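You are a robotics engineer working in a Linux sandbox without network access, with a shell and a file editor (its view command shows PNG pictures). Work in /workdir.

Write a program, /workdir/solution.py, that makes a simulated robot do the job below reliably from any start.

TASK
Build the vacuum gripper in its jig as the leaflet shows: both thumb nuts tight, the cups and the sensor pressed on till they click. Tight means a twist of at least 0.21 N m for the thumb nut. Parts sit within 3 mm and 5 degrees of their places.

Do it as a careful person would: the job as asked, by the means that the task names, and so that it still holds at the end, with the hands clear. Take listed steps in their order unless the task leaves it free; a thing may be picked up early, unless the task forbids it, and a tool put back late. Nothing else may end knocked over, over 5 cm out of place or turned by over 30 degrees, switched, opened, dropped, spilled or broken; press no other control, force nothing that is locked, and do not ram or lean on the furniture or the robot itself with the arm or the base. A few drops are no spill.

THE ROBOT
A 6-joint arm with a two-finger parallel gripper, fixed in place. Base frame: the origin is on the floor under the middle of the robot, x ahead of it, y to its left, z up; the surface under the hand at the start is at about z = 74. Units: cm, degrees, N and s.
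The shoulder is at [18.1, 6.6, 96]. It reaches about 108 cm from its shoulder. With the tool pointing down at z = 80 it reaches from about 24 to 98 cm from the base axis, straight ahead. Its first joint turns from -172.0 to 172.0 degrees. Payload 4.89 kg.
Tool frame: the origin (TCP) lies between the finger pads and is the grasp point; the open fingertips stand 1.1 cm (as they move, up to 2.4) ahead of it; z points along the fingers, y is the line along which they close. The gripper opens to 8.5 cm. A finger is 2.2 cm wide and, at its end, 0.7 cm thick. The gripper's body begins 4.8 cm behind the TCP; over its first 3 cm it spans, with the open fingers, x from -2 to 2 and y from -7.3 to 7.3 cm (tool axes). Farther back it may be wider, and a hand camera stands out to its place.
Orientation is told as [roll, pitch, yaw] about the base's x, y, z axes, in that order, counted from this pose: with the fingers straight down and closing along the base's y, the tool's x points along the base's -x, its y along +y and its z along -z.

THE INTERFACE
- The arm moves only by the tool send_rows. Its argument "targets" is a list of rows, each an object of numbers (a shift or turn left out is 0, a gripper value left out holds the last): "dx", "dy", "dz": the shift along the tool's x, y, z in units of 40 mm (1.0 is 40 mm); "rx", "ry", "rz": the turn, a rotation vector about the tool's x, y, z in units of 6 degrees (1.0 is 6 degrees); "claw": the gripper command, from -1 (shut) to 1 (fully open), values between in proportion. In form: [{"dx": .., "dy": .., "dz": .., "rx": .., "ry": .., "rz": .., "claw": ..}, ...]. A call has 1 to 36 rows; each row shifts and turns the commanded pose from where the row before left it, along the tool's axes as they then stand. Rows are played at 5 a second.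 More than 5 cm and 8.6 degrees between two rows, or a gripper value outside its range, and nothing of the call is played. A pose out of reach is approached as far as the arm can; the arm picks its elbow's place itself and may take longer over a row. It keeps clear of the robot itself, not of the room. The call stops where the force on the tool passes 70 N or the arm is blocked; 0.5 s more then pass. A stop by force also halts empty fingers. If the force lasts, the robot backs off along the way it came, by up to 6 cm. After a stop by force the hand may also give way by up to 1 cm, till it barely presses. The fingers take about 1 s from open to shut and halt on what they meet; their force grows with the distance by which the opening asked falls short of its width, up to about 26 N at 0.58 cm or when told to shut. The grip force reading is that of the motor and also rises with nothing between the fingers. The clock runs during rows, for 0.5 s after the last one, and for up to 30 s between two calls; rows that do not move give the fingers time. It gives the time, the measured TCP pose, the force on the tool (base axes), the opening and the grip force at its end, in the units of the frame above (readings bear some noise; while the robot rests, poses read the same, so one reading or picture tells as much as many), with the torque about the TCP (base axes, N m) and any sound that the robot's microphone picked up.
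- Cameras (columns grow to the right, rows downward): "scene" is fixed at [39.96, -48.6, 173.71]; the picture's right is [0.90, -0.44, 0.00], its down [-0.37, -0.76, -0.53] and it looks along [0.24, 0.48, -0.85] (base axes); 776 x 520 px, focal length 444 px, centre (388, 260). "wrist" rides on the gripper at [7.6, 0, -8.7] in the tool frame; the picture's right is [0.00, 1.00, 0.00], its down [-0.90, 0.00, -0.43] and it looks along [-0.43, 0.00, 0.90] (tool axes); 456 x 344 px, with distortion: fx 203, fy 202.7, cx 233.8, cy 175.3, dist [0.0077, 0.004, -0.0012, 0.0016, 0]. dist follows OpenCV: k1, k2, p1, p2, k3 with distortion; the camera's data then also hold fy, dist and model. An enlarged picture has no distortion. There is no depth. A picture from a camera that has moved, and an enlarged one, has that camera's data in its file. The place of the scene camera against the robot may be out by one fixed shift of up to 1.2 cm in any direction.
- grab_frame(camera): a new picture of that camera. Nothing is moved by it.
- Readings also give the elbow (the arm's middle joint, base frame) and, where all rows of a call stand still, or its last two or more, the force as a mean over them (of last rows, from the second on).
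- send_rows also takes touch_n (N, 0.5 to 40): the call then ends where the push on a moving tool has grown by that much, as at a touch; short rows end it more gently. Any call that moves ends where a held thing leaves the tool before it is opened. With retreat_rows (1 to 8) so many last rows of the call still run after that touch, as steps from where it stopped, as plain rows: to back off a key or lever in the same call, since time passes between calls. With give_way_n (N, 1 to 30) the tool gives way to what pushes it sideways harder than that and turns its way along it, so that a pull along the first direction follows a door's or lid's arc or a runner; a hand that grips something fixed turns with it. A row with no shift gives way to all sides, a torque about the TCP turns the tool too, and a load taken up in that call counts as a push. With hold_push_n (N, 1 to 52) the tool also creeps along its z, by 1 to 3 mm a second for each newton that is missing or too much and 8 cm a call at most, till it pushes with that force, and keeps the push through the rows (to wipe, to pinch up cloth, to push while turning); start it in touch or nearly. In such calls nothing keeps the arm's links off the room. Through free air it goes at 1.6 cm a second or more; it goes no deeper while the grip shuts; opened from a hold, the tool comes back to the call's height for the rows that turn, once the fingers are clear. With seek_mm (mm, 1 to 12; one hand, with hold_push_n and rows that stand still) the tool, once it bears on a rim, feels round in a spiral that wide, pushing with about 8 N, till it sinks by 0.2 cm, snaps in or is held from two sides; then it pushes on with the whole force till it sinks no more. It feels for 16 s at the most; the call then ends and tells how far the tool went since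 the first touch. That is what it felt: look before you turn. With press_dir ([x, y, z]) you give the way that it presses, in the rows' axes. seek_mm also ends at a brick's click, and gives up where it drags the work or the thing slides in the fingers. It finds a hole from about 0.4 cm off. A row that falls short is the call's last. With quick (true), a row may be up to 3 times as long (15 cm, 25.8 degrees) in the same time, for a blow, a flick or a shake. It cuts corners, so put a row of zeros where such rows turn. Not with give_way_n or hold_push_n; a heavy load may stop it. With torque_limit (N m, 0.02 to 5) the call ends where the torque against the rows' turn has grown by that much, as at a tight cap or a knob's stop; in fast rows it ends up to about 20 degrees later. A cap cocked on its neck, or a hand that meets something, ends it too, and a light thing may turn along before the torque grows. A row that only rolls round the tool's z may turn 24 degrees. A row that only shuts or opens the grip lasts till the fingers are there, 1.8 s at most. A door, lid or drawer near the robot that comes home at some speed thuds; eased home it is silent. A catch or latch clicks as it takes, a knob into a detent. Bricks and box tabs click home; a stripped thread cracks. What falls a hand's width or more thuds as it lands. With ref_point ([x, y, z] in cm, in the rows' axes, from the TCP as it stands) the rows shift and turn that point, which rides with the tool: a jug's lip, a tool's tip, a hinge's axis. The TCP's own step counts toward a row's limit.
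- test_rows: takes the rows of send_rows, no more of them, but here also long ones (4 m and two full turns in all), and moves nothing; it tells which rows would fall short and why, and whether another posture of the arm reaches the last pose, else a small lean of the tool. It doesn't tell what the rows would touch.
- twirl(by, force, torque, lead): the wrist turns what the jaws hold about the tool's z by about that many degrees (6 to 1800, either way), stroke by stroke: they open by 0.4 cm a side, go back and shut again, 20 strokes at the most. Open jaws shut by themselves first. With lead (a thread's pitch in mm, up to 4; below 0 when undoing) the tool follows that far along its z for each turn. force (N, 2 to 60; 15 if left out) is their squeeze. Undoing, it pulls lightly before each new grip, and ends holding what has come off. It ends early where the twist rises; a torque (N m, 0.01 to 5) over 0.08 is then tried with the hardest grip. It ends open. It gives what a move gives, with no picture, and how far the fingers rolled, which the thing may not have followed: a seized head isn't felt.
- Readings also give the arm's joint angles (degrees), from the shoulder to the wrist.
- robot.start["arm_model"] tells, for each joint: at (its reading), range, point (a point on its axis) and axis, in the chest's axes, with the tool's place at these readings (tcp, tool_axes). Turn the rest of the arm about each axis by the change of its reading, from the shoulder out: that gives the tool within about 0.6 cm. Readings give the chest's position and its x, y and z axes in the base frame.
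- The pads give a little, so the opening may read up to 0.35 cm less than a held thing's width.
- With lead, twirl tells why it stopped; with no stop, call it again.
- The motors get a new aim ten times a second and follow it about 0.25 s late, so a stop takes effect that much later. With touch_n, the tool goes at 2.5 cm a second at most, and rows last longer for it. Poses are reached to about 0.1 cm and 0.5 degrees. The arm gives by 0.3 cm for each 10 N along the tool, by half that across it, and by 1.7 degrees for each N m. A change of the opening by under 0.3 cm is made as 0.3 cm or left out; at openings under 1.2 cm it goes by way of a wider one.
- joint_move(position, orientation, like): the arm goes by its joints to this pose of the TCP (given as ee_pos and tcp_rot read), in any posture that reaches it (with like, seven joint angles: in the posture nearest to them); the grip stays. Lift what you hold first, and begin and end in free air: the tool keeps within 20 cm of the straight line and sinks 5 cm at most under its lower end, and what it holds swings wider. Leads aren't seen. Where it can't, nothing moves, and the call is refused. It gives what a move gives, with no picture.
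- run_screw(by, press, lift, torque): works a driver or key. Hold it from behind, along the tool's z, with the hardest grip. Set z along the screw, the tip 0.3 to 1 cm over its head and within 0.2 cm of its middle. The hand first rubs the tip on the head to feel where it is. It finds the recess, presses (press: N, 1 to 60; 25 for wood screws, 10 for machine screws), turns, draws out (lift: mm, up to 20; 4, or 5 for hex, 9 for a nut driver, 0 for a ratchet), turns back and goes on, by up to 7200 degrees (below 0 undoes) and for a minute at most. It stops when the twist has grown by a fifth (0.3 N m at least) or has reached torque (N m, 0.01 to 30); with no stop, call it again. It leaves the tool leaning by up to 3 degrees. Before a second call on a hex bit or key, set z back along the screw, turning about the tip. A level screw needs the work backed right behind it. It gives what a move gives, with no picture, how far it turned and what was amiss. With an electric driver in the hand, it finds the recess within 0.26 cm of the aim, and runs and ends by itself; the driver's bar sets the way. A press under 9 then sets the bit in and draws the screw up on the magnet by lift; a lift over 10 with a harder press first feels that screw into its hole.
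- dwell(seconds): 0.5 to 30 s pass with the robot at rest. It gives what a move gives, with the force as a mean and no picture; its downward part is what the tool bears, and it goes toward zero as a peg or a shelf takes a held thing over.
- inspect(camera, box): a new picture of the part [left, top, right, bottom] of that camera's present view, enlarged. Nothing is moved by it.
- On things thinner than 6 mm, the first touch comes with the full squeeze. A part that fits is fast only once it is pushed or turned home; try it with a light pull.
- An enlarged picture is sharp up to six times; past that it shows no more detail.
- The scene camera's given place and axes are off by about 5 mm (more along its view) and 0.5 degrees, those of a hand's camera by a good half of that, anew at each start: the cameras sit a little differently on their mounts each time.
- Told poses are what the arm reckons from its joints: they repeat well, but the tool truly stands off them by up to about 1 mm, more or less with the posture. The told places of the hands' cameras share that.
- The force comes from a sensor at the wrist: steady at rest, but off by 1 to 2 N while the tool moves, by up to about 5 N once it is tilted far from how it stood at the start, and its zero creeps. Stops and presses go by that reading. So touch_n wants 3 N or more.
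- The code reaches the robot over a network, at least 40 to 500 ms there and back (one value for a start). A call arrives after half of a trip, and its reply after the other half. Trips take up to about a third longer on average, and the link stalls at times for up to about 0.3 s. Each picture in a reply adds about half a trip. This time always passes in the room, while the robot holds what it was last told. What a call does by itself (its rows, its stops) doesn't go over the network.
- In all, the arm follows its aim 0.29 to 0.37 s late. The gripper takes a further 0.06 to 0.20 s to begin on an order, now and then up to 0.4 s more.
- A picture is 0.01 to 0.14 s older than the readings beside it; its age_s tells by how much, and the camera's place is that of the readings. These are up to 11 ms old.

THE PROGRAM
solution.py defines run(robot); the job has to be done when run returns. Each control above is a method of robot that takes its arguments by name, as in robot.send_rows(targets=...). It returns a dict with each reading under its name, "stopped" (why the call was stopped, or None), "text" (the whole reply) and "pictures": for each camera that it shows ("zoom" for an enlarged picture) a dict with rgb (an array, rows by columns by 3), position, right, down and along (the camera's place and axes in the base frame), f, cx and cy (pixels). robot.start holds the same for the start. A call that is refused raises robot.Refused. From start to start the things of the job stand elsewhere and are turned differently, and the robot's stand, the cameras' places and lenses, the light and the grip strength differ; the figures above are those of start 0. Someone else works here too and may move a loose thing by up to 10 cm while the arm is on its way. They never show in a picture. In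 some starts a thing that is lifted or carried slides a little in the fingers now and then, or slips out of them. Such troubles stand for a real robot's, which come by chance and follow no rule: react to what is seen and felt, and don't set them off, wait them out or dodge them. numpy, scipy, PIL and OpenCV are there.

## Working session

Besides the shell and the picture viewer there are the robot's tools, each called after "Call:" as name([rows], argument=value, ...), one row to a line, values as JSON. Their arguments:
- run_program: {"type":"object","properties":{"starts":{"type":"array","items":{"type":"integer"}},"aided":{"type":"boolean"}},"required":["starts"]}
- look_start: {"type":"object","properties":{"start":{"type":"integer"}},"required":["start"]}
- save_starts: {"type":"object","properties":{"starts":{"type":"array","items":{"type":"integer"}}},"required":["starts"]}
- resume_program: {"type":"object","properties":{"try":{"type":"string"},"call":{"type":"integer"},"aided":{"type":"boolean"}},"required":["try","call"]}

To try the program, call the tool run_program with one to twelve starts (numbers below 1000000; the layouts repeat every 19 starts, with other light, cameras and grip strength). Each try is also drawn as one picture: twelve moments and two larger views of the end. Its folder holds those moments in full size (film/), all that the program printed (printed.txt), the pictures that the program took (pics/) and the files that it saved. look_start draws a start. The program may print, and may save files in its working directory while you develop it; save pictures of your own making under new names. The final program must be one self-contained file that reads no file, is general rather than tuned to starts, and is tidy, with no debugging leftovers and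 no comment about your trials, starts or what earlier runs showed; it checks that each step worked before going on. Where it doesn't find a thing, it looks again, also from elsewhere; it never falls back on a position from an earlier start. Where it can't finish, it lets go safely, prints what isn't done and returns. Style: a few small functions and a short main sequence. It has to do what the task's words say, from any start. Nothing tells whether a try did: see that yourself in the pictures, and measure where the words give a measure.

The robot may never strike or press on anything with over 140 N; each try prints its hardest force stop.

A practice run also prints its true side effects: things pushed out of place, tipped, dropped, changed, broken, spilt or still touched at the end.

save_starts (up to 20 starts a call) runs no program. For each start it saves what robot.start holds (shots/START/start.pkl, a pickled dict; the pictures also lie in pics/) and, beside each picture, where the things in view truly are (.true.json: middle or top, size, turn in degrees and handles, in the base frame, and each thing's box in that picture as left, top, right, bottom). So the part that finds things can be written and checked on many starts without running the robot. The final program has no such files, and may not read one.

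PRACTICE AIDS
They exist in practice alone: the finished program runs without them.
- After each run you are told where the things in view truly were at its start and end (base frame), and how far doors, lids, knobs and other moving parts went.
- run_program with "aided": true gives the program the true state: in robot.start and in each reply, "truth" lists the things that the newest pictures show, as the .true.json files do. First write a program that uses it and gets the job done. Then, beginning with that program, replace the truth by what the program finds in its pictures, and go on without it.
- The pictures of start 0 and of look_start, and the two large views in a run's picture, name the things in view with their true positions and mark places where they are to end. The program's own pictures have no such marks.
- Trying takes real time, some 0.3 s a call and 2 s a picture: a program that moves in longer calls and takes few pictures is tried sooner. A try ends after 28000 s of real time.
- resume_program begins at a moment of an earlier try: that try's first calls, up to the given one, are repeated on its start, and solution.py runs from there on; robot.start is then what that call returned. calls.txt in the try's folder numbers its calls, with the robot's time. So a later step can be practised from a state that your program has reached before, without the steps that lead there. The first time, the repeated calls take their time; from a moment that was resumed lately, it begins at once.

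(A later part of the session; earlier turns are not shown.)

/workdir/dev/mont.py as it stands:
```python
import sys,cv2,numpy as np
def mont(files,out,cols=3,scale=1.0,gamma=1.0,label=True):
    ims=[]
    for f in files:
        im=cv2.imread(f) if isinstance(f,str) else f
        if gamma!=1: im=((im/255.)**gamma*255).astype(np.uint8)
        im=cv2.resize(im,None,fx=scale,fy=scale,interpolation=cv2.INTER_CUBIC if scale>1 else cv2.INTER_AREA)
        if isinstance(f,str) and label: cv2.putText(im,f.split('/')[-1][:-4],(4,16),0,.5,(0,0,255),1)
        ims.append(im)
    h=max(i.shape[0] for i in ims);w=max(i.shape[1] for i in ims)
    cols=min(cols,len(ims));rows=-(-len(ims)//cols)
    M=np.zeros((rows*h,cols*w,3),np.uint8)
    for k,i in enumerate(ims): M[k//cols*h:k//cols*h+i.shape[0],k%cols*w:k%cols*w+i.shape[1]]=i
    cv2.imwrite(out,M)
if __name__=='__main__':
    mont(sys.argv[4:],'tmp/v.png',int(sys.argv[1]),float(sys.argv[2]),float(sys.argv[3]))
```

```bash
cd /workdir; cat dev/p6_task.py dev/dbg.py dev/rl.py dev/sum.sh dev/ed.py dev/build.sh
```

```text
# ---------------------------------------------------------------- the job

PRESS, TWIST, PITCH = 26, .3, 1.25


def wanted(table, kind):
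    """The best seen loose parts of the kind, and whether they are as many as are still needed."""
    needed = sum(step.kind == kind for step in STEPS[table.done:])
    parts = sorted((part for part in table.loose if part.kind == kind), key=lambda part: -part.merit)[:needed]
    return parts, len(parts) == needed


def check_doubtful(table):
    for part in sorted(table.loose, key=lambda part: part.merit)[:6]:
        if part in table.loose and (part.merit < 1.6 or part not in wanted(table, part.kind)[0]):
            table.examine(part)


def find(table, kind):
    """A loose part of the kind and a close picture of it; searches first while any such part is missing."""
    searches = [lambda: check_doubtful(table), lambda: table.survey(7, 34), table.scan_jig,
                lambda: table.survey(-7, 42), lambda: table.survey(0, 28)]
    for _ in range(15):
        parts, complete = wanted(table, kind)
        if searches and not complete:
            searches.pop(0)()
        elif parts:
            plans = [(part, table.plan_grasp(part)) for part in parts]
            part, grasp = max(plans, key=lambda plan: (bool(plan[1]), plan[0].middle[2] > table.level + 3))
            part, view = table.examine(part, lean_and_yaw(grasp.pose)[3] if grasp else 0)
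            if part:
                return part, view
    raise Defeat(f'no {kind} is to be found')


def make_room(table, part):
    """Moves aside a loose neighbour that keeps the fingers from a part."""
    for other in sorted(table.loose, key=lambda other: clearance(part, [other], 8)):
        if other is not part and clearance(part, [other], 8) < 5 and table.plan_grasp(other):
            other, view = table.examine(other)
            if other:
                table.take(other, view)
                table.put_down()
            return
    raise Setback(f'there is no room to take the {part.kind}')


def fetch(table, kind):
    """Ends with a part of the kind in a grip that it can be built in with."""
    for _ in range(6):
        part, view = find(table, kind)
        if not table.plan_grasp(part):
            make_room(table, part)
        elif table.take(part, view):
            return
        else:
            table.put_down()
    raise Setback(f'the {kind} cannot be got into a good grip')


def line_up(table, step):
    """Holds the load just over its place, after a look at both."""
    arm, load = table.arm, table.arm.load
    over = table.seat(step) @ shift(z=step.entry + 2)
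    if is_round(load.kind):
        load.pose = load.pose @ turn(z=-heading(DOWN @ load.pose))
    flips = [load.pose @ turn(z=angle) for angle in (0, 180)]
    load.pose = min(flips, key=lambda pose: abs(lean_and_yaw(over @ inv(pose))[3] - lean_and_yaw(arm.pose)[3] - 10))
    table.carry(over @ inv(load.pose))
    view = arm.look(np.vstack([arm.held.corners, arm.held.corners - [0, 0, 2.5]]), .5)
    if table.follow_slide(view) < .35 or tilt(DOWN @ load.pose) > 8:
        raise Setback(f'the {load.kind} has slid in the fingers')
    table.sight_stack(view, table.done, .06, arm.held)
    arm.settle(table.seat(step) @ shift(z=step.entry + .35) @ inv(load.pose))


def height(table, step):
    """How far the load is above its seat."""
    return (inv(table.seat(step)) @ table.arm.held.pose)[2, 3]


def lower(table, step):
    """Lowers the load as far as the fingers can go with it, feeling for the hole where it meets a rim."""
    arm = table.arm
    overhang = finger_tip(arm.opening) - arm.load.pose[2, 3]
    end = .8 if step.kind == 'nut' else max(0, overhang + .3) * (overhang > -.05)
    for _ in range(3):
        arm.rise(end - .15 - height(table, step), step=.3, touch_n=7)
        stuck = height(table, step)
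        if stuck < end + .22:
            return
        arm.play([{}] * 4, hold_push_n=10, seek_mm=3)
        arm.relax()
        if height(table, step) < end + .22:
            return
        if height(table, step) > stuck - .15:
            break
    raise Setback(f'the {step.kind} does not go in')


def push_till_click(arm, **options):
    arm.sounds.clear()
    arm.play([{}] * 8, hold_push_n=PRESS, **options)
    return any('snap' in sound or 'click' in sound for sound in arm.sounds)


def press_home(table, step):
    """Presses the load on till it clicks; if it slides in the fingers first, presses on its top instead."""
    arm = table.arm
    arm.rise(.2 - height(table, step), step=.3, touch_n=5)
    on_rim = height(table, step) > step.entry - .12
    load, arm.load = arm.load, None
    if on_rim and push_till_click(arm, seek_mm=2) or push_till_click(arm):
        return
    arm.relax()
    arm.load = load
    table.sight_load(arm.look(arm.held.corners, 1), shifts([0, 0, -1], (.25, .5, .75, 1)), [.05, .03, .12, .2, .6, .2])
    if height(table, step) > step.entry + .15:
        raise Setback(f'the {step.kind} does not go on')
    top = arm.held.corners[:, 2].max()
    arm.release()
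    arm.rise(top + finger_tip(0) + .6 - arm.pose[2, 3])
    arm.grip(0)
    if not push_till_click(arm):
        raise Setback(f'the {step.kind} did not click')


def screw_down(arm):
    """Turns the nut that sits on its stud till it is tight."""
    foot = arm.held.pose[:3, 3]
    arm.release()
    arm.settle(shift(*foot + [0, 0, GRIPS['nut'].tips + finger_tip(2.8)]) @ turn(z=lean_and_yaw(arm.pose)[3]) @ DOWN)
    for _ in range(6):
        if 'torque asked for' in arm.read(arm.robot.twirl(by=1800, force=20, torque=TWIST, lead=PITCH))['text']:
            return
    raise Setback('the nut does not get tight')


def look_at_seat(table, step, yaw):
    """The step's part as it is seen on or over its seat, or None."""
    table.face(apply(table.seat(step), [0, 0, 1]), 17 + SHAPES[step.kind].size[2], yaw, 26)
    part = Thing(step.kind, table.seat(step))
    view = table.arm.look(part.corners, 3 if is_round(step.kind) else 1)
    table.sight_stack(view, table.done + 1, .15)
    part.pose, heights = table.seat(step), np.arange(.4, step.entry + .4, .4)
    share = fit_again([view], part, shifts([0, 0, 1], heights), [.04, .04, .3, .5, .5, .3], table.fixed, .25)
    if share > .4 and shows_paint(view, part, table.fixed) > .4:
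        return part


def is_home(table, step):
    """Looks, from two sides if need be, whether the step's part is home; if it is stuck higher, notes it as loose."""
    part = None
    for yaw in np.array([90, -90]) * np.copysign(1, lean_and_yaw(table.arm.pose)[3]):
        part = look_at_seat(table, step, yaw) or part
        if part and abs((inv(table.seat(step)) @ part.pose)[2, 3]) < .35 and tilt(part.pose) < 3:
            table.loose = [other for other in table.loose if part.distance(other.middle) > 0]
            return True
    if part:
        part.merit = 2
        table.loose = merge(table.loose, [part])
    return False


def build_in(table, step):
    arm = table.arm
    line_up(table, step)
    if step.kind in ('cup', 'sensor'):
        press_home(table, step)
    else:
        lower(table, step)
    if step.kind == 'nut':
        screw_down(arm)
    else:
        arm.relax()
        arm.release()
    arm.rise(4, step=1.5)
    if not is_home(table, step):
        raise Setback(f'the {step.kind} is not home')


def recover(table):
    """Gets the hand into free air, empty, and takes a new look at what was under it."""
    arm = table.arm
    spot = np.r_[arm.pose[:2, 3], table.level]
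    if not arm.load and .3 < arm.opening < 5:
        arm.release()
    arm.move(raised(arm.pose, max(arm.pose[2, 3] + 1, table.level + 16)), step=1.5)
    if arm.load:
        table.follow_slide(arm.look(arm.held.corners, 1))
        table.put_down()
    else:
        table.scan(spot)


def do(table, step):
    for attempt in range(8):
        try:
            if attempt:
                recover(table)
                if step.kind not in ('nut', 'cup', 'sensor') and is_home(table, step):
                    return
            fetch(table, step.kind)
            return build_in(table, step)
        except Setback as setback:
            print(f'Trying again: {setback}.')
    raise Defeat(f'the {step.kind} could not be built in')


def withdraw(table):
    """Puts down what is still held and takes the hand clear."""
    arm = table.arm
    with contextlib.suppress(Setback):
        if arm.load:
            recover(table)
    with contextlib.suppress(Setback):
        if arm.load:
            arm.rise(table.level - arm.held.corners[:, 2].min(), step=.4, touch_n=4)
            arm.release()
    with contextlib.suppress(Setback):
        arm.move(raised(arm.pose, table.level + 30))


def run(robot):
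    table = Table(Arm(robot))
    try:
        table.locate_jig()
        table.survey()
        table.calibrate()
        for step in STEPS:
            do(table, step)
            table.done += 1
        print('The gripper is built.')
    except (Setback, Defeat, robot.Refused) as trouble:
        print(f'Stopped: {trouble}. Not built in:', ', '.join(step.kind for step in STEPS[table.done:]))
    withdraw(table)


# ======== DEV ONLY
import time,os,pickle,traceback,warnings;warnings.simplefilter('ignore')
np.set_printoptions(precision=2,suppress=True,linewidth=200)
LOG=open('log.txt','w');NP=[0];DEPTH=[0];T0=time.time();ARM=[None]
def log(*a): print(' '*DEPTH[0]+' '.join(map(str,a)),file=LOG,flush=True)
def ps(T): return '(%.2f %.2f %.2f|%.1f %.1f %.1f)'%(*T[:3,3],*Rotation.from_matrix(T[:3,:3]).as_euler('xyz',degrees=True))
def sh(x):
    if isinstance(x,Thing): return '%s%s m%.2f'%(x.kind,ps(x.pose),x.merit)
    if isinstance(x,Grasp): return 'G%s o%.1f %s'%(ps(x.pose@DOWN),x.opening,x.final)
    if isinstance(x,Step): return '%s@%s'%(x.kind,x.x)
    if isinstance(x,np.ndarray): return ps(x) if x.shape==(4,4) else str(x) if x.size<7 else ''
    if isinstance(x,(list,tuple)): return ' '.join(sh(y) for y in x)
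    if isinstance(x,float): return '%.2f'%x
    return str(x) if isinstance(x,(str,int,bool,np.bool_,type(None))) else ''
def draw(view,things,tag):
    im=cv2.resize(((view.image[:,:,::-1].clip(0,255)/255.)**.8*255).astype(np.uint8),None,fx=1.5,fy=1.5,interpolation=cv2.INTER_CUBIC)
    for k,(t,o) in enumerate(things):
        U=view.outline(t,o)[1]
        for u in U: cv2.circle(im,tuple(np.round(((u+.5)*1.5-.5)*8).astype(int).tolist()),8,[(0,0,255),(255,0,255),(0,255,255)][k%3],-1,cv2.LINE_AA,3)
        if len(things)>1 and len(U): cv2.putText(im,'%s %.2f'%(t.kind,t.merit),tuple((U.min(0)*1.5).astype(int).tolist()),0,.45,(0,255,255))
    NP[0]+=1;cv2.imwrite('d%03d_%s.jpg'%(NP[0],tag),im);return 'd%03d'%NP[0]
def trace(owner,name,quiet=False):
    f=getattr(owner,name) if owner else globals()[name]
    def g(*a,**k):
        if not quiet: log('>',name,sh(a),'t%.0f r%.0f'%(ARM[0].time,time.time()-T0))
        DEPTH[0]+=1
        try: r=f(*a,**k)
        except Exception as e:
            DEPTH[0]-=1
            if not getattr(e,'seen',0): log('!!',name,repr(e));e.seen=1
            raise
        DEPTH[0]-=1
        if r is not None: log('<',name,sh(r))
        return r
    setattr(owner,name,g) if owner else globals().__setitem__(name,g)
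SKIP=('time','ee_pos','tcp_rot','contact_force','wrist_torque','width','gripper_force','joint angles','elbow','chest position','chest axes','mean force')
_read=Arm.read;NC=[-1]
def read(self,o):
    ARM[0]=self;self.time=o['time'];r=_read(self,o);NC[0]+=1
    ex=[l.replace('the force on the tool changed by as much as was asked','TOUCH').split('; the commanded')[0] for l in o['text'].split('\n') if l and l.split(':')[0] not in SKIP and not l.startswith('joints allow')]
    log('.',NC[0],ps(self.pose@DOWN),'F%s w%.2f t%.1f'%(self.force,self.opening,o['time']),ex or '');return r
Arm.read=read
_pic=Arm.picture
def picture(self,*a): NC[0]+=1;return _pic(self,*a)
Arm.picture=picture
def wrapfit(name):
    f=globals()[name]
    def g(views,thing,*a,**k):
        old=thing.pose;r=f(views,thing,*a,**k)
        import sys
        who=sys._getframe(1).f_code.co_name
        if who not in('identify','<lambda>','find_jig','fit_again'):
            a=a[name=='fit_again':];others=a[1] if len(a)>1 else ();axes=a[3] if len(a)>3 else np.eye(4)
            d=inv(axes)[:3,:3]@(thing.middle-apply(old,thing.shape.middle));q=inv(axes)[:3,:3]@rotvec(thing.pose@inv(old))
            log('fit',who,thing.kind,'%.2f'%r,'d',d,q.round(1),ps(thing.pose),draw(views[-1],[(thing,others)],who+'_'+thing.kind))
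        return r
    globals()[name]=g
wrapfit('fit');wrapfit('fit_again')
QUIET=[0]
_upd=Table.update
def update(self,view):
    old=list(self.loose);_upd(self,view);new=[p for p in self.loose if p not in old]
    log('update',draw(view,[(p,[]) for p in new],'update'),'+',sh(new),'-',sh([p for p in old if p not in self.loose and not any(q.kind==p.kind and norm(q.middle-p.middle)<.6 for q in new)]))
Table.update=update
for n in('survey','calibrate','examine','take','put_down','scan_jig'): trace(Table,n)
for n in('plan_grasp','plan_rest'): trace(Table,n,True)
for n in('do','line_up','lower','press_home','screw_down','is_home','recover'): trace(None,n)
trace(None,'height',True);trace(None,'shows_paint',True);trace(None,'is_upside_down',True);trace(None,'make_room')
_cal=Table.calibrate
def calibrate(self):
    _cal(self);log('corr',ps(self.arm.correction),'jig',ps(self.jig.pose),'leaflet',ps(self.fixtures[-1].pose));[log(sh(p)) for p in self.loose]
Table.calibrate=calibrate
_do=do
def do(table,step):
    pickle.dump(dict(call=NC[0],corr=table.arm.correction,mount=table.arm.mount,level=table.level,stack=table.stack,done=table.done,**{k:[(t.kind,t.pose,t.merit) for t in getattr(table,k)] for k in('fixtures','loose')}),open('state%02d.pkl'%table.done,'wb'))
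    return _do(table,step)
"""offline access to a run: Run(dir).view(call) etc."""
import re,json,sys,os,pickle,glob,numpy as np
exec(''.join(open(f).read() for f in sorted(glob.glob('/workdir/dev/p[1-9]_*.py'))))
np.set_printoptions(precision=2,suppress=True,linewidth=200)
def ps(T): return '(%.2f %.2f %.2f|%.1f %.1f %.1f)'%(*T[:3,3],*Rotation.from_matrix(T[:3,:3]).as_euler('xyz',degrees=True))
import warnings;warnings.simplefilter('ignore')
class Run:
    def __init__(s,name):
        s.d=d='/workdir/runs/%s/'%name;s.R={};s.W={};s.lines=open(d+'log.txt').read().split('\n');s.D={};last=0
        for l in s.lines:
            m=re.match(r'\s*\. (\d+) \((\S+) (\S+) (\S+)\|(\S+) (\S+) (\S+)\).* w([\d.]+) t',l)
            if m:
                v=list(map(float,m.groups()[1:]));last=int(m[1]);s.R[last]=shift(*v[:3])@turn(z=v[5])@turn(y=v[4])@turn(x=v[3])@DOWN;s.W[last]=v[6]
            for k in re.findall(r' d(\d\d\d)\b',l): s.D[int(k)]=last+1
        s.P=dict(zip([int(l.split()[0]) for l in open(d+'calls.txt') if 'inspect' in l],sorted(glob.glob(d+'pics/*_zoom.json'),key=lambda f:int(os.path.basename(f).split('_')[0]))))
        s.st=s.state(0);s.mount,s.corr,s.level=s.st['mount'],s.st['corr'],s.st['level']
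    def state(s,k):
        st=pickle.load(open(s.d+'state%02d.pkl'%k,'rb'))
        for n in('fixtures','built','loose'):
            L=[]
            for kind,pose,merit in st.get(n,()): t=Thing(kind,pose);t.merit=merit;L.append(t)
            st[n]=L
        return st
    def pic(s,n):
        j=json.load(open(s.P[n]));j['rgb']=cv2.imread(s.P[n][:-4]+'png')[:,:,::-1];return j
    def view(s,n,reading=True,corr=None):
        k=max(k for k in s.R if k<n);j=s.pic(n)
        return View(j,s.R[k]@s.mount if reading else camera_pose(j),s.corr if corr is None else corr,hand_at(s.R[k],s.W[k]))
def draw(view,things,scale=1.5):
    im=cv2.resize(((view.image[:,:,::-1].clip(0,255)/255.)**.8*255).astype(np.uint8),None,fx=scale,fy=scale,interpolation=cv2.INTER_CUBIC)
    for k,(t,o) in enumerate(things):
        U=view.outline(t,o)[1]
        for u in U: cv2.circle(im,tuple(np.round(((u+.5)*scale-.5)*8).astype(int).tolist()),8,[(0,0,255),(255,0,255),(0,255,255)][k%3],-1,cv2.LINE_AA,3)
    return im
#!/bin/bash
# dev/sum.sh 012 -> setbacks with context
for d in /workdir/runs/$1_*; do echo "== $(basename $d) $(grep -c 'since the first touch' $d/log.txt) seeks; $(grep '^> do' $d/log.txt | tail -1)"; grep -n -B${2:-1} -E '!!|< is_home False' $d/log.txt | cut -c1-${3:-170} | head -${4:-24}; done
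def sub(f,a,b,n=1):
    f='/workdir/dev/'+{'1':'p1_shapes','2':'p2_vision','3':'p3_find','4':'p4_arm','5':'p5_table','6':'p6_task'}.get(str(f),str(f))+'.py'
    s=open(f).read();assert s.count(a)==1 or n==0 and a in s,(f,s.count(a),a);open(f,'w').write(s.replace(a,b))
#!/bin/bash
# dev/build.sh [final | extra files...]
cd /workdir
cat dev/p1_shapes.py dev/p2_vision.py dev/p3_find.py dev/p4_arm.py dev/p5_table.py dev/p6_task.py > solution.py
if [ "$1" != final ]; then cat dev/dbg.py "$@" >> solution.py; fi
python3 -m py_compile solution.py && wc -l solution.py
```

```bash
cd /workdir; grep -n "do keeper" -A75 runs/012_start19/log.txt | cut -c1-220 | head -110
```

```text
(no output)
```

```bash
cd /workdir; ls runs/012_start19 | grep -E "keeper" | head -20; ls runs/012_start19 | grep -v '^d[0-9]'; ls shots | head -30; cat shots/0/pics/000_scene.true.json 2>/dev/null | head -c 2500
```

```text
d089_measure_keeper.jpg
d090_sight_load_keeper.jpg
d091_sight_load_keeper.jpg
d093_look_at_seat_keeper.jpg
d095_look_at_seat_keeper.jpg
calls.txt
film
film.png
log.txt
pics
printed.txt
solution.py
state00.pkl
state01.pkl
state02.pkl
state03.pkl
state04.pkl
state05.pkl
state06.pkl
state07.pkl
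state08.pkl
state09.pkl
state10.pkl
state11.pkl
0
1
10
11
12
13
14
15
16
17
18
2
3
4
5
6
7
8
9
{"time_s": 0.0, "things": [{"name": "arm flange", "centre": [83.0, 53.1, 78.5], "size": [9.6, 4.8, 8.9], "yaw": -57.0, "tilt": 0, "foot_top_z": [74.0, 82.9], "box": [352, 103, 385, 137]}, {"name": "flat gasket", "centre": [67.8, 38.2, 75.2], "size": [9.6, 4.8, 0.3], "yaw": -91.0, "tilt": 0, "foot_top_z": [75.0, 75.3], "box": [329, 161, 356, 188]}, {"name": "vacuum manifold", "centre": [50.3, 39.9, 75.3], "size": [11.8, 4.8, 2.6], "yaw": 9.0, "tilt": 0, "foot_top_z": [74.0, 76.6], "box": [265, 175, 304, 205]}, {"name": "gripper beam", "centre": [82.1, 23.9, 74.6], "size": [27.0, 3.6, 1.2], "yaw": -76.0, "tilt": 0, "foot_top_z": [74.0, 75.2], "box": [373, 162, 445, 226]}, {"name": "keeper strip", "centre": [86.1, -20.0, 75.0], "size": [27.0, 2.8, 0.6], "yaw": -96.0, "tilt": 34, "foot_top_z": [74.0, 76.1], "box": [477, 266, 537, 364]}, {"name": "ejector cartridge", "centre": [55.8, -23.6, 75.6], "size": [1.2, 1.2, 3.1], "yaw": -86.0, "tilt": 0, "foot_top_z": [74.0, 77.1], "box": [397, 374, 403, 383]}, {"name": "filter cartridge", "centre": [78.6, -30.4, 75.6], "size": [1.2, 1.2, 3.1], "yaw": 50.0, "tilt": 0, "foot_top_z": [74.0, 77.1], "box": [499, 357, 507, 366]}, {"name": "ejector cartridge", "centre": [71.3, -43.1, 75.6], "size": [1.2, 1.2, 3.1], "yaw": -24.0, "tilt": 0, "foot_top_z": [74.0, 77.1], "box": [504, 425, 512, 434]}, {"name": "cup stem", "centre": [58.5, -17.6, 76.2], "size": [1.6, 1.6, 4.4], "yaw": 134.0, "tilt": 0, "foot_top_z": [74.0, 78.3], "box": [395, 344, 402, 355]}, {"name": "cup stem", "centre": [49.9, -3.8, 76.2], "size": [1.6, 1.6, 4.4], "yaw": 125.0, "tilt": 0, "foot_top_z": [74.0, 78.3], "box": [338, 309, 345, 321]}, {"name": "cup stem", "centre": [58.9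, -2.5, 76.2], "size": [1.6, 1.6, 4.4], "yaw": 120.0, "tilt": 0, "foot_top_z": [74.0, 78.3], "box": [370, 290, 376, 302]}, {"name": "cup stem", "centre": [64.5, -16.4, 76.2], "size": [1.6, 1.6, 4.4], "yaw": 166.0, "tilt": 0, "foot_top_z": [74.0, 78.3], "box": [416, 329, 423, 340]}, {"name": "thumb nut", "centre": [61.1, 29.5, 74.7], "size": [2.8, 2.8, 1.5], "yaw": 34.0, "tilt": 0, "foot_top_z": [74.0, 75.5], "box": [328, 198, 338, 208]}, {"name": "thumb nut", "centre": [94.8, 30.2, 74.7], "size": [2.8, 2.8, 1.5], "yaw": -153.0, "tilt": 0, "foot_top_z": [74.0, 75.5], "box": [431, 159, 441, 168]}, {"name": "suction cup", "centre": [57.4, 6.9, 75.2], "size": [2.7, 2.7, 2.4], "yaw": -80.0, "tilt": 0, "foot_top_z": [74.0, 76.4], "box": [346, 263, 357, 275]}, {"name": "suction cup", "centre
```

```bash
cd /workdir; grep -n "> do" runs/012_start19/log.txt | tail -3; awk '/> do.*keeper/{f=1} f' runs/012_start19/log.txt | cut -c1-200 | head -60; python3 dev/mont.py 2 0.8 1 runs/012_start19/d088*.jpg runs/012_start19/d089*.jpg runs/012_start19/d090*.jpg runs/012_start19/d091*.jpg
```

```text
421:> do  stem@8.2 t392 r419
461:> do  stem@12 t426 r454
501:> do  keeper@0 t461 r492
> do  keeper@0 t461 r492
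 < plan_grasp G(86.54 -17.50 76.46|0.0 -0.0 83.8) o3.5 False
 > examine  keeper(86.10 -19.97 74.70|33.0 -0.0 83.8) m1.64 83.79 t461 r494
  . 267 (86.14 -20.63 97.08|-0.1 -0.1 83.9) F[ 0.  -0.1 -0.2] w2.40 t466.6 
  update d088 + keeper(85.94 -19.94 74.80|33.0 0.0 83.7) m1.63 - 
 < examine keeper(85.94 -19.94 74.80|33.0 0.0 83.7) m1.63 
 < plan_grasp G(86.37 -17.48 76.46|0.0 -0.0 83.7) o3.5 False
 > take  keeper(85.94 -19.94 74.80|33.0 0.0 83.7) m1.63  t467 r501
  < plan_grasp G(86.37 -17.48 76.46|0.0 -0.0 83.7) o3.5 False
  . 269 (86.44 -17.57 79.67|-0.1 0.4 83.9) F[ 0.6  0.1 -0.5] w3.48 t474.0 
  fit measure keeper 0.85 d [ 0.02 -0.03 -0.2 ] [-0.1 -0.6 -0.1] (85.96 -19.98 74.59|32.4 0.1 83.6) d089
  < plan_grasp G(86.39 -17.51 76.46|0.0 -0.0 83.6) o3.5 False
  . 271 (86.36 -17.48 79.66|0.1 -0.1 83.4) F[ 0.   0.  -0.5] w3.48 t479.1 
  . 272 (86.42 -17.55 76.49|0.1 -0.1 83.4) F[ 0.2 -0.4 -0.2] w3.48 t481.4 
  . 273 (86.42 -17.56 76.50|0.1 -0.1 83.9) F[ 0.4 -0.5  0.1] w2.64 t482.9 
  fit sight_load keeper 0.94 d [-0.02  0.01 -0.01] [ 0.1 -0.2  0.2] (85.99 -19.96 74.60|32.2 -0.1 83.7) d090
  . 275 (86.42 -17.55 78.47|0.1 -0.1 83.9) F[ 0.7  0.2 -1.4] w2.64 t485.0 
 < take False
 > put_down  t485 r522
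  < plan_rest (48.68 3.61 76.61|179.9 0.1 83.9)
  . 276 (48.65 3.85 78.60|0.1 -0.3 -96.3) F[ 0.2 -0.1 -0.9] w2.64 t492.9 
  . 277 (48.76 3.63 76.51|0.2 0.3 -96.3) F[ 0.5  0.2 -0.6] w0.60 t495.8 ['stopped in row 8: TOUCH']
 !! put_down Setback('the keeper slipped')
 > recover  t496 r536
  . 278 (48.76 3.65 90.01|0.0 -0.0 -96.3) F[ 0.2 -0.1 -1.7] w0.60 t498.4 
  fit sight_load keeper 0.14 d [0.01 0.01 0.04] [ 0.   0.1 -0. ] (49.20 6.06 88.08|32.1 0.1 -96.5) d091
  > put_down  t498 r541
   < plan_rest (48.66 3.60 76.63|-180.0 0.0 83.7)
   . 280 (48.74 3.59 78.56|0.1 -0.0 -96.3) F[ 0.4 -0.1 -1.1] w0.60 t501.0 
   . 281 (48.74 3.65 76.44|0.0 0.2 -96.3) F[-0.4 -0.1 -0.2] w0.60 t503.4 
   . 282 (48.75 3.65 76.44|0.0 0.2 -96.3) F[-0.3 -0.2 -0.3] w1.80 t504.8 
   . 283 (48.64 3.61 79.67|0.1 0.2 -96.3) F[ 0.4 -0.2 -0.7] w1.80 t506.3 
 > is_home  keeper@0 t506 r549
  . 284 (71.95 2.19 89.62|-0.1 -0.0 -90.0) F[0.2 0.1 0.2] w1.80 t509.5 
  fit sight_stack stack 0.55 d [ 0.04  0.04 -0.  ] [0.  0.  0.3] (71.90 2.03 73.94|-0.0 -0.0 89.7) d092
  fit look_at_seat keeper 0.49 d [-0.01 -0.02  3.39] [-0.1 -0.  -0. ] (71.89 2.01 84.83|-0.0 0.1 89.7) d093
  < shows_paint 0.00
  . 286 (71.87 1.93 89.59|0.0 -0.0 90.3) F[ 0.2 -0.2 -0.1] w1.80 t516.7 
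  fit sight_stack stack 0.56 d [-0.03 -0.03 -0.  ] [-0.   0.   0.1] (71.87 2.00 73.94|-0.0 -0.0 89.8) d094
  fit look_at_seat keeper 0.61 d [-0.    0.    3.36] [0.3 0.  0. ] (71.87 2.01 84.80|0.0 -0.3 89.9) d095
  < shows_paint 0.00
 < is_home False
 < plan_grasp G(49.02 6.08 76.46|0.0 -0.0 83.5) o4.1 False
 > examine  keeper(49.18 6.07 74.52|32.1 0.3 -96.5) m1.70 83.52 t517 r560
  . 288 (48.92 5.55 96.73|-0.2 0.4 83.4) F[ 0.7 -0.2 -0.5] w1.80 t520.8 
  update d096 +  - 
  . 290 (51.24 7.04 95.75|0.4 -0.0 23.4) F[ 0.  -0.5 -0.3] w8.53 t524.5 
  update d097 + cup(57.33 6.91 73.94|0.0 -0.0 0.0) m1.88 - 
 < examine None 
 > survey  7 34 t524 r567
  . 292 (62.30 -29.93 99.00|-0.3 0.1 0.1) F[ 0.1  0.7 -0.3] w8.53 t529.1 
  . 294 (62.34 -3.85 99.08|0.3 -0.0 0.1) F[ 0.3  0.  -0.1] w8.53 t532.1 
  . 296 (62.28 23.01 98.88|-0.3 -0.0 0.0) F[ 0.5  0.2 -0.1] w8.53 t535.2 
  . 298 (62.37 50.06 99.15|0.1 -0.3 -0.1) F[ 0.5 -0.5 -0.4] w8.53 t538.3 
  . 300 (85.30 46.39 98.55|8.6 -13.4 -0.9) F[ 0.3 -0.5  0. ] w8.53 t541.2 
  . 302 (89.62 22.70 99.05|1.3 -3.8 -0.0) F[-0.1  0.1 -0.4] w8.53 t544.9 
  . 304 (91.18 -3.97 99.03|0.1 -0.3 -0.1) F[-0.3 -0.1  0.1] w8.53 t548.1 
  . 306 (88.06 -28.72 99.29|-2.9 -7.3 0.4) F[ 0.2  0.4 -0.1] w8.53 t551.2 
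  update d098 + sensor(62.48 -35.24 76.99|-180.0 0.0 0.0) m1.68 - 
  update d099 + cup(57.34 6.95 73.94|0.0 0.0 0.0) m1.90 - 
```

View /workdir/tmp/v.png

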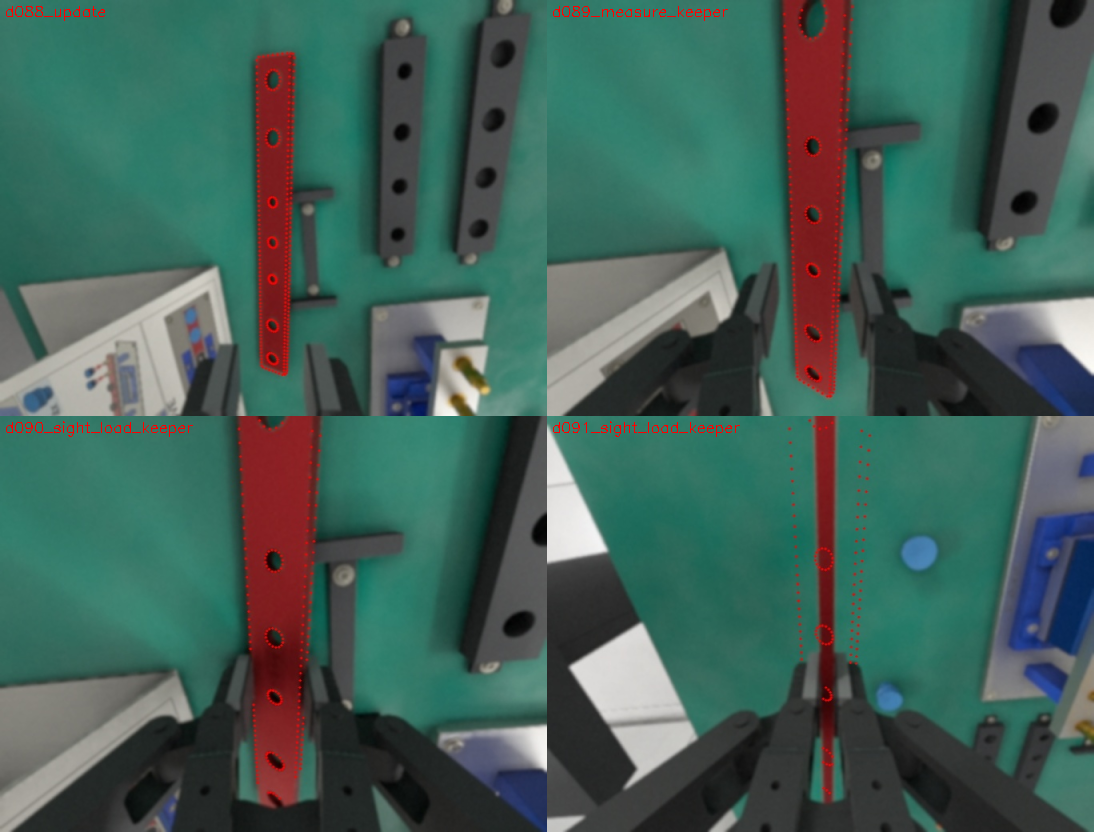

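```bash
cd /workdir; grep -n -E "d077|d107|d114" -B8 -A3 runs/012_start30/log.txt | cut -c1-190 | head -48; python3 dev/mont.py 3 0.6 1 runs/012_start30/d076*.jpg runs/012_start30/d077*.jpg runs/012_start30/d107*.jpg runs/012_start36/d131*.jpg runs/012_start36/d143*.jpg runs/012_start36/d130*.jpg
```

```text
411- > examine  stem(88.04 -8.45 74.05|0.0 -0.0 0.0) m1.93 -90.00 t378 r478
412-  . 224 (88.08 -10.45 88.44|-0.1 0.1 -90.2) F[0.  0.4 0. ] w2.35 t387.8 
413-  update d076 + stem(88.26 -8.40 74.05|0.0 0.0 0.0) m1.67 - 
414- < examine stem(88.26 -8.40 74.05|0.0 0.0 0.0) m1.67 
415- < plan_grasp G(88.26 -8.40 77.97|0.0 -0.0 -75.0) o2.5 True
416- > take  stem(88.26 -8.40 74.05|0.0 0.0 0.0) m1.67  t388 r485
417-  < plan_grasp G(88.26 -8.40 77.97|0.0 -0.0 -75.0) o2.5 True
418-  . 226 (88.24 -8.45 81.19|0.2 -0.2 -74.8) F[-0.2  0.2 -0.1] w2.35 t390.1 
419:  fit measure stem 0.78 d [0. 0. 0.] [0. 0. 0.] (88.26 -8.39 74.05|0.0 0.0 0.0) d077
420- !! take Setback('the stem is not where it was')
421- > recover  t390 r488
422-  . 228 (88.22 -8.45 81.18|0.2 -0.1 -74.9) F[ 0.1  0.  -0.2] w3.57 t391.7 
--
543- > examine  stem(88.25 -8.28 74.05|-0.0 -0.0 -0.0) m1.73 -75.00 t495 r589
544-  . 289 (88.70 -10.26 88.19|0.0 0.3 -75.2) F[ 0.1  0.9 -0.1] w2.35 t501.3 
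545-  update d106 + stem(88.27 -8.40 74.05|-0.0 -0.0 0.0) m1.65 - 
546- < examine stem(88.27 -8.40 74.05|-0.0 -0.0 0.0) m1.65 
547- < plan_grasp G(88.27 -8.40 77.97|0.0 -0.0 -75.0) o2.5 True
548- > take  stem(88.27 -8.40 74.05|-0.0 -0.0 0.0) m1.65  t501 r593
549-  < plan_grasp G(88.27 -8.40 77.97|0.0 -0.0 -75.0) o2.5 True
550-  . 291 (88.33 -8.40 81.23|-0.3 -0.1 -75.1) F[-0.2  0.7  0.5] w2.35 t503.5 
551:  fit measure stem 0.77 d [-0.  0.  0.] [ 0. -0.  0.] (88.27 -8.40 74.05|-0.0 -0.0 0.0) d107
552- !! take Setback('the stem is not where it was')
553- > recover  t504 r596
554-  . 293 (88.33 -8.38 81.23|-0.3 -0.0 -75.1) F[-0.1  0.4  0.1] w3.57 t505.2 
--
568- > examine  stem(88.26 -8.28 74.05|-0.0 0.0 0.0) m1.78 -75.00 t520 r610
569-  . 301 (88.84 -10.16 88.47|0.2 -0.3 -74.9) F[ 0.   0.5 -0.4] w8.53 t524.8 
570-  update d113 + stem(88.26 -8.40 74.05|0.0 -0.0 0.0) m1.58 - 
571- < examine stem(88.26 -8.40 74.05|0.0 -0.0 0.0) m1.58 
572- < plan_grasp G(88.26 -8.40 77.97|0.0 -0.0 -75.0) o2.5 True
573- > take  stem(88.26 -8.40 74.05|0.0 -0.0 0.0) m1.58  t525 r614
574-  < plan_grasp G(88.26 -8.40 77.97|0.0 -0.0 -75.0) o2.5 True
575-  . 303 (88.19 -8.46 81.12|-0.3 0.1 -75.0) F[ 0.4  0.6 -0.1] w2.44 t527.9 
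576:  fit measure stem 0.71 d [ 0. -0.  0.] [ 0. -0. -0.] (88.26 -8.40 74.05|0.0 -0.0 0.0) d114
577- !! take Setback('the stem is not where it was')
578- > recover  t528 r617
579-  . 305 (88.19 -8.45 81.12|-0.3 0.1 -75.0) F[0.7 0.9 0. ] w3.63 t529.7 
```

View /workdir/tmp/v.png

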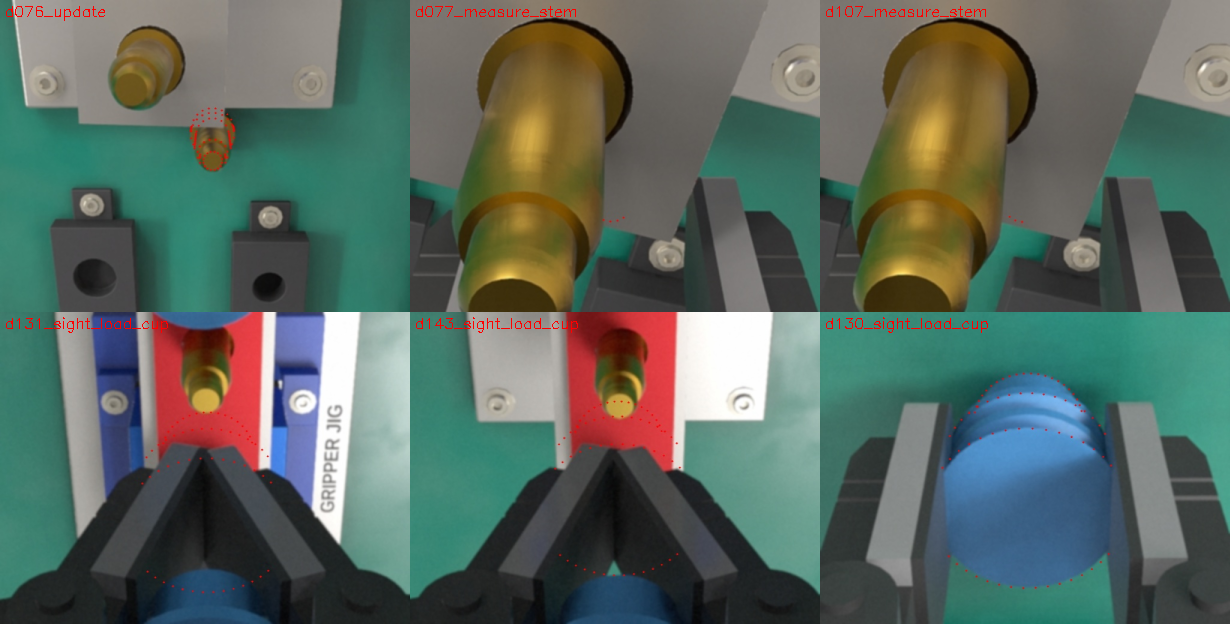

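```bash
cd /workdir; grep -n -E "d131|d143" -B12 -A12 runs/012_start36/log.txt | cut -c1-170 | head -60; grep -h "sight_load cup" runs/01[12]_*/log.txt | awk '{print $4}' | tr '\n' ' '
```

```text
737-  . 386 (66.88 -24.73 80.61|-0.2 0.0 0.1) F[0.4 0.3 1.3] w4.04 t869.1 
738-  fit measure cup 0.92 d [-0.02 -0.01 -0.  ] [ 0. -0. -0.] (66.86 -24.80 74.07|0.0 -0.0 -0.0) d129
739-  < plan_grasp G(66.86 -24.80 77.39|-0.0 -0.0 0.0) o4.0 True
740-  . 388 (66.88 -24.74 80.63|-0.2 0.0 0.1) F[0.5 0.4 1.1] w4.04 t870.2 
741-  . 389 (66.88 -24.81 77.36|0.3 0.1 -0.4) F[ 0.4 -0.1  0.9] w4.04 t872.1 
742-  . 390 (66.88 -24.81 77.38|0.2 0.1 -0.4) F[ 0.  -0.4  1.2] w2.48 t873.4 
743-  fit sight_load cup 0.87 d [-0.01  0.    0.01] [ 0. -0.  0.] (66.88 -24.80 74.06|0.2 -0.0 -0.0) d130
744-  . 392 (66.88 -24.80 79.44|0.2 0.1 -0.4) F[ 0.6  0.8 -0.2] w2.48 t874.9 
745- < take True
746- > line_up  cup@-8.2 t875 r1213
747-  . 393 (66.01 -1.11 79.38|0.2 -0.0 89.6) F[0.7 0.  0.9] w2.40 t878.4 
748-  . 394 (77.05 -1.05 90.36|0.1 -0.0 90.1) F[0.7 0.3 0.5] w2.35 t880.9 
749:  fit sight_load cup 0.15 d [ 0.   -0.    0.01] [-0. -0. -0.] (77.04 -1.05 87.04|0.1 -0.1 90.1) d131
750- !! line_up Setback('the cup has slid in the fingers')
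751- > recover  t881 r1220
752-  . 396 (77.02 -1.06 91.36|0.1 -0.0 90.1) F[ 0.4 -0.2  0.1] w2.35 t882.1 
753-  fit sight_load cup 0.25 d [ 0.   -0.    0.01] [ 0. -0.  0.] (77.01 -1.06 88.03|0.1 -0.2 90.1) d132
754-  > put_down  t882 r1222
755-   < plan_rest (64.05 -0.86 77.40|180.0 -0.2 -89.9)
756-   . 398 (64.16 -0.88 79.35|-0.6 0.3 90.1) F[-0.6  0.   0.9] w2.33 t884.9 
757-   . 399 (64.05 -0.83 77.25|0.1 -0.0 90.1) F[0.  0.9 0.7] w2.33 t887.2 
758-   . 400 (63.97 -0.87 77.26|0.1 -0.0 90.1) F[0.1 1.1 0.7] w3.52 t888.3 
759-   . 401 (63.97 -0.84 80.53|0.1 -0.0 90.1) F[0.2 1.  0.8] w3.52 t889.6 
760- < plan_grasp G(53.12 -20.37 77.39|-0.0 -0.0 0.0) o4.0 True
761- < plan_grasp G(52.68 6.89 77.39|0.0 -0.0 -0.0) o4.0 True
--
813-  . 428 (52.44 6.81 80.60|0.0 0.1 0.0) F[0.6 0.5 0.2] w3.89 t927.0 
814-  fit measure cup 0.86 d [-0.03 -0.01 -0.  ] [ 0. -0. -0.] (52.45 6.82 74.07|0.0 -0.0 -0.0) d141
815-  < plan_grasp G(52.45 6.82 77.39|-0.0 -0.0 0.0) o4.0 True
816-  . 430 (52.43 6.81 80.62|0.0 0.1 0.0) F[0.6 0.8 0.5] w3.89 t928.1 
817-  . 431 (52.45 6.80 77.29|0.0 0.2 0.0) F[1.2 1.  0.3] w3.89 t930.0 
818-  . 432 (52.45 6.79 77.33|0.0 0.1 0.0) F[0.6 1.  1.2] w2.52 t931.5 
819-  fit sight_load cup 0.86 d [0.01 0.01 0.01] [ 0. -0.  0.] (52.44 6.80 74.06|-0.0 -0.0 -0.0) d142
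820-  . 434 (52.46 6.79 79.34|0.0 0.1 0.0) F[0.2 0.4 0.2] w2.52 t933.0 
821- < take True
822- > line_up  cup@8.2 t933 r1283
823-  . 435 (66.11 15.34 79.34|-0.2 -0.0 89.7) F[-0.2  0.5  0.4] w2.52 t936.5 
824-  . 436 (77.06 15.29 90.25|0.0 0.1 90.1) F[-0.1  0.8  0.4] w2.44 t939.0 
825:  fit sight_load cup 0.26 d [-0.01  0.01  0.48] [0. 0. 0.] (77.05 15.28 86.49|-0.0 0.0 90.1) d143
826- !! line_up Setback('the cup has slid in the fingers')
827- > recover  t939 r1290
828-  . 438 (77.11 15.28 91.31|-0.1 0.1 90.1) F[ 0.1  0.7 -0.1] w2.44 t940.2 
829-  fit sight_load cup 0.25 d [-0.  0. -0.] [ 0. -0. -0.] (77.10 15.27 87.56|-0.1 -0.0 90.1) d144
830-  > put_down  t940 r1293
831-   < plan_rest (64.06 15.13 77.82|180.0 -0.1 -89.9)
832-   . 440 (64.05 15.12 79.80|0.2 0.2 90.1) F[-0.5  1.1  1.2] w2.40 t943.0 
833-   . 441 (64.07 15.11 77.70|0.2 0.2 90.1) F[0.  1.2 1.5] w2.35 t945.3 
834-   . 442 (64.07 15.11 77.70|0.2 0.2 90.1) F[-0.3  1.2  1.6] w3.60 t946.4 
835-   . 443 (64.02 15.13 80.91|0.2 0.2 90.1) F[0.  0.6 0.8] w3.60 t947.7 
836- < plan_grasp G(64.05 -0.83 77.24|0.0 -0.0 -0.0) o4.0 True
837- < plan_grasp G(64.05 15.10 77.27|0.0 -0.0 -0.0) o4.0 True
0.90 0.65 0.84 0.74 0.79 0.50 0.88 0.53 0.85 0.52 0.88 0.65 0.94 0.66 0.89 0.75 0.86 0.45 0.94 0.75 0.91 0.77 0.87 0.74 0.83 0.81 0.87 0.15 0.25 0.90 0.81 0.86 0.26 0.25 0.93 0.74 0.90 0.81 
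```

```bash
cd /workdir; grep -n -E "fit sight_stack|^> do|!!" runs/012_start30/log.txt | cut -c1-150 | head -44; grep -E "corr" runs/012_start30/log.txt | cut -c1-200; tail -5 runs/012_start30/printed.txt | cut -c1-300
```

```text
48:> do  flange@0 t52 r70
81:  fit sight_stack stack 0.94 d [ 0.05 -0.05 -0.  ] [ 0.  -0.   0.3] (87.08 6.98 74.08|-0.0 -0.0 89.6) d013
85:> do  gasket@0 t83 r103
108:  fit sight_stack stack 0.81 d [-0.07  0.02  0.  ] [-0. -0. -0.] (87.01 7.00 74.08|-0.0 -0.0 89.6) d019
118:  fit sight_stack stack 0.80 d [ 0.04 -0.02 -0.  ] [-0.   0.  -0.1] (87.05 6.98 74.08|-0.0 -0.0 89.5) d020
122:> do  manifold@0 t114 r137
144:  fit sight_stack stack 0.75 d [-0.04 -0.03 -0.  ] [-0.   0.  -0.1] (87.01 6.95 74.08|-0.0 -0.0 89.4) d026
156:  fit sight_stack stack 0.80 d [-0.05  0.08 -0.  ] [-0.   0.   0.2] (86.96 7.03 74.08|-0.0 -0.0 89.6) d027
160:> do  ejector@-1.7 t149 r190
184:  fit sight_stack stack 0.76 d [ 0.01 -0.   -0.  ] [-0.   0.   0.2] (86.97 7.03 74.08|-0.0 -0.0 89.8) d033
195:  fit sight_stack stack 0.93 d [ 0.03  0.02 -0.  ] [-0.   0.  -0.2] (87.00 7.05 74.08|-0.0 -0.0 89.6) d034
199:> do  filter@0 t178 r219
223:  fit sight_stack stack 0.78 d [-0.05 -0.01 -0.  ] [-0.  0. -0.] (86.95 7.04 74.08|-0.0 -0.0 89.6) d040
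233:  fit sight_stack stack 0.77 d [ 0.02 -0.06 -0.  ] [-0.   0.   0.1] (86.97 6.98 74.08|-0.0 -0.0 89.7) d041
237:> do  ejector@1.7 t209 r248
260:  fit sight_stack stack 0.78 d [0.02 0.06 0.  ] [-0.  0. -0.] (86.98 7.04 74.08|-0.0 -0.0 89.7) d047
275:  fit sight_stack stack 0.84 d [ 0.07  0.   -0.  ] [ 0.  -0.   0.1] (87.05 7.04 74.08|-0.0 -0.0 89.7) d048
279:> do  beam@0 t241 r285
324:  fit sight_stack stack 0.00 d [0. 0. 0.] [ 0. -0. -0.] (87.05 7.04 74.08|-0.0 -0.0 89.7) d057
336:  fit sight_stack stack 0.86 d [0.01 0.02 0.  ] [ 0.  -0.  -0.2] (87.06 7.06 74.08|-0.0 -0.0 89.5) d058
340:> do  stem@-12 t299 r362
386:  fit sight_stack stack 0.11 d [ 0.02  0.   -0.  ] [-0.   0.   0.1] (87.08 7.06 74.08|-0.0 -0.0 89.6) d073
403:  fit sight_stack stack 0.75 d [ 0.12 -0.13  0.  ] [ 0.   0.  -1.8] (87.20 6.93 74.08|-0.0 -0.0 87.8) d074
407:> do  stem@-8.2 t378 r475
420: !! take Setback('the stem is not where it was')
428:  fit sight_stack stack 0.64 d [ 0.01 -0.06  0.  ] [-0.  -0.  -0.5] (87.21 6.87 74.08|-0.0 -0.0 87.3) d079
431:  fit sight_stack stack 0.55 d [-0.08  0.06  0.  ] [-0.  -0.   0.4] (87.12 6.93 74.08|-0.0 -0.0 87.7) d081
455: !! line_up Setback('the stem slipped')
462:  fit sight_stack stack 0.57 d [0.02 0.04 0.  ] [-0. -0. -0.] (87.14 6.97 74.08|-0.0 -0.0 87.7) d087
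465:  fit sight_stack stack 0.63 d [ 0.06 -0.1   0.  ] [-0.  -0.  -0.2] (87.20 6.87 74.08|-0.0 -0.0 87.4) d089
490: !! line_up Setback('the stem slipped')
497:  fit sight_stack stack 0.63 d [0.05 0.   0.  ] [-0.  -0.  -0.1] (87.25 6.88 74.08|-0.0 -0.0 87.3) d095
500:  fit sight_stack stack 0.60 d [-0.14  0.07  0.  ] [ 0.  -0.   0.3] (87.11 6.95 74.08|-0.0 -0.0 87.6) d097
526:  fit sight_stack stack 0.73 d [ 0.07 -0.03  0.  ] [0.  0.  0.1] (87.17 6.92 74.08|-0.0 -0.0 87.7) d103
536:  fit sight_stack stack 0.74 d [ 0.01 -0.05 -0.  ] [-0.   0.   0.2] (87.18 6.87 74.08|-0.0 -0.0 87.9) d104
540:> do  stem@8.2 t495 r589
552: !! take Setback('the stem is not where it was')
560:  fit sight_stack stack 0.54 d [-0.25  0.04 -0.  ] [-0.  -0.  -0.1] (86.93 6.90 74.08|-0.0 -0.0 87.9) d109
563:  fit sight_stack stack 0.61 d [-0.04  0.07  0.  ] [ 0.  -0.  -0.2] (86.89 6.97 74.08|-0.0 -0.0 87.7) d111
577: !! take Setback('the stem is not where it was')
585:  fit sight_stack stack 0.56 d [ 0.06 -0.09  0.  ] [0.  0.  0.1] (86.95 6.88 74.08|-0.0 -0.0 87.8) d116
588:  fit sight_stack stack 0.60 d [-0.05  0.1  -0.  ] [-0. -0. -0.] (86.90 6.98 74.08|-0.0 -0.0 87.8) d118
602: !! take Setback('the stem is not where it was')
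610:  fit sight_stack stack 0.59 d [ 0.01 -0.03  0.  ] [ 0. -0. -0.] (86.91 6.95 74.08|-0.0 -0.0 87.8) d123
corr (0.13 0.18 0.71|0.1 -0.3 0.5) jig (87.02 7.03 74.08|-0.0 -0.0 89.3) leaflet (103.16 3.73 74.00|-0.0 -61.0 -1.9)
Trying again: the stem is not where it was.
Trying again: the stem is not where it was.
Trying again: the stem is not where it was.
Trying again: the stem is not where it was.
Stopped: the stem could not be built in. Not built in: stem, stem, keeper, nut, nut, cup, cup, cup, cup, sensor
```

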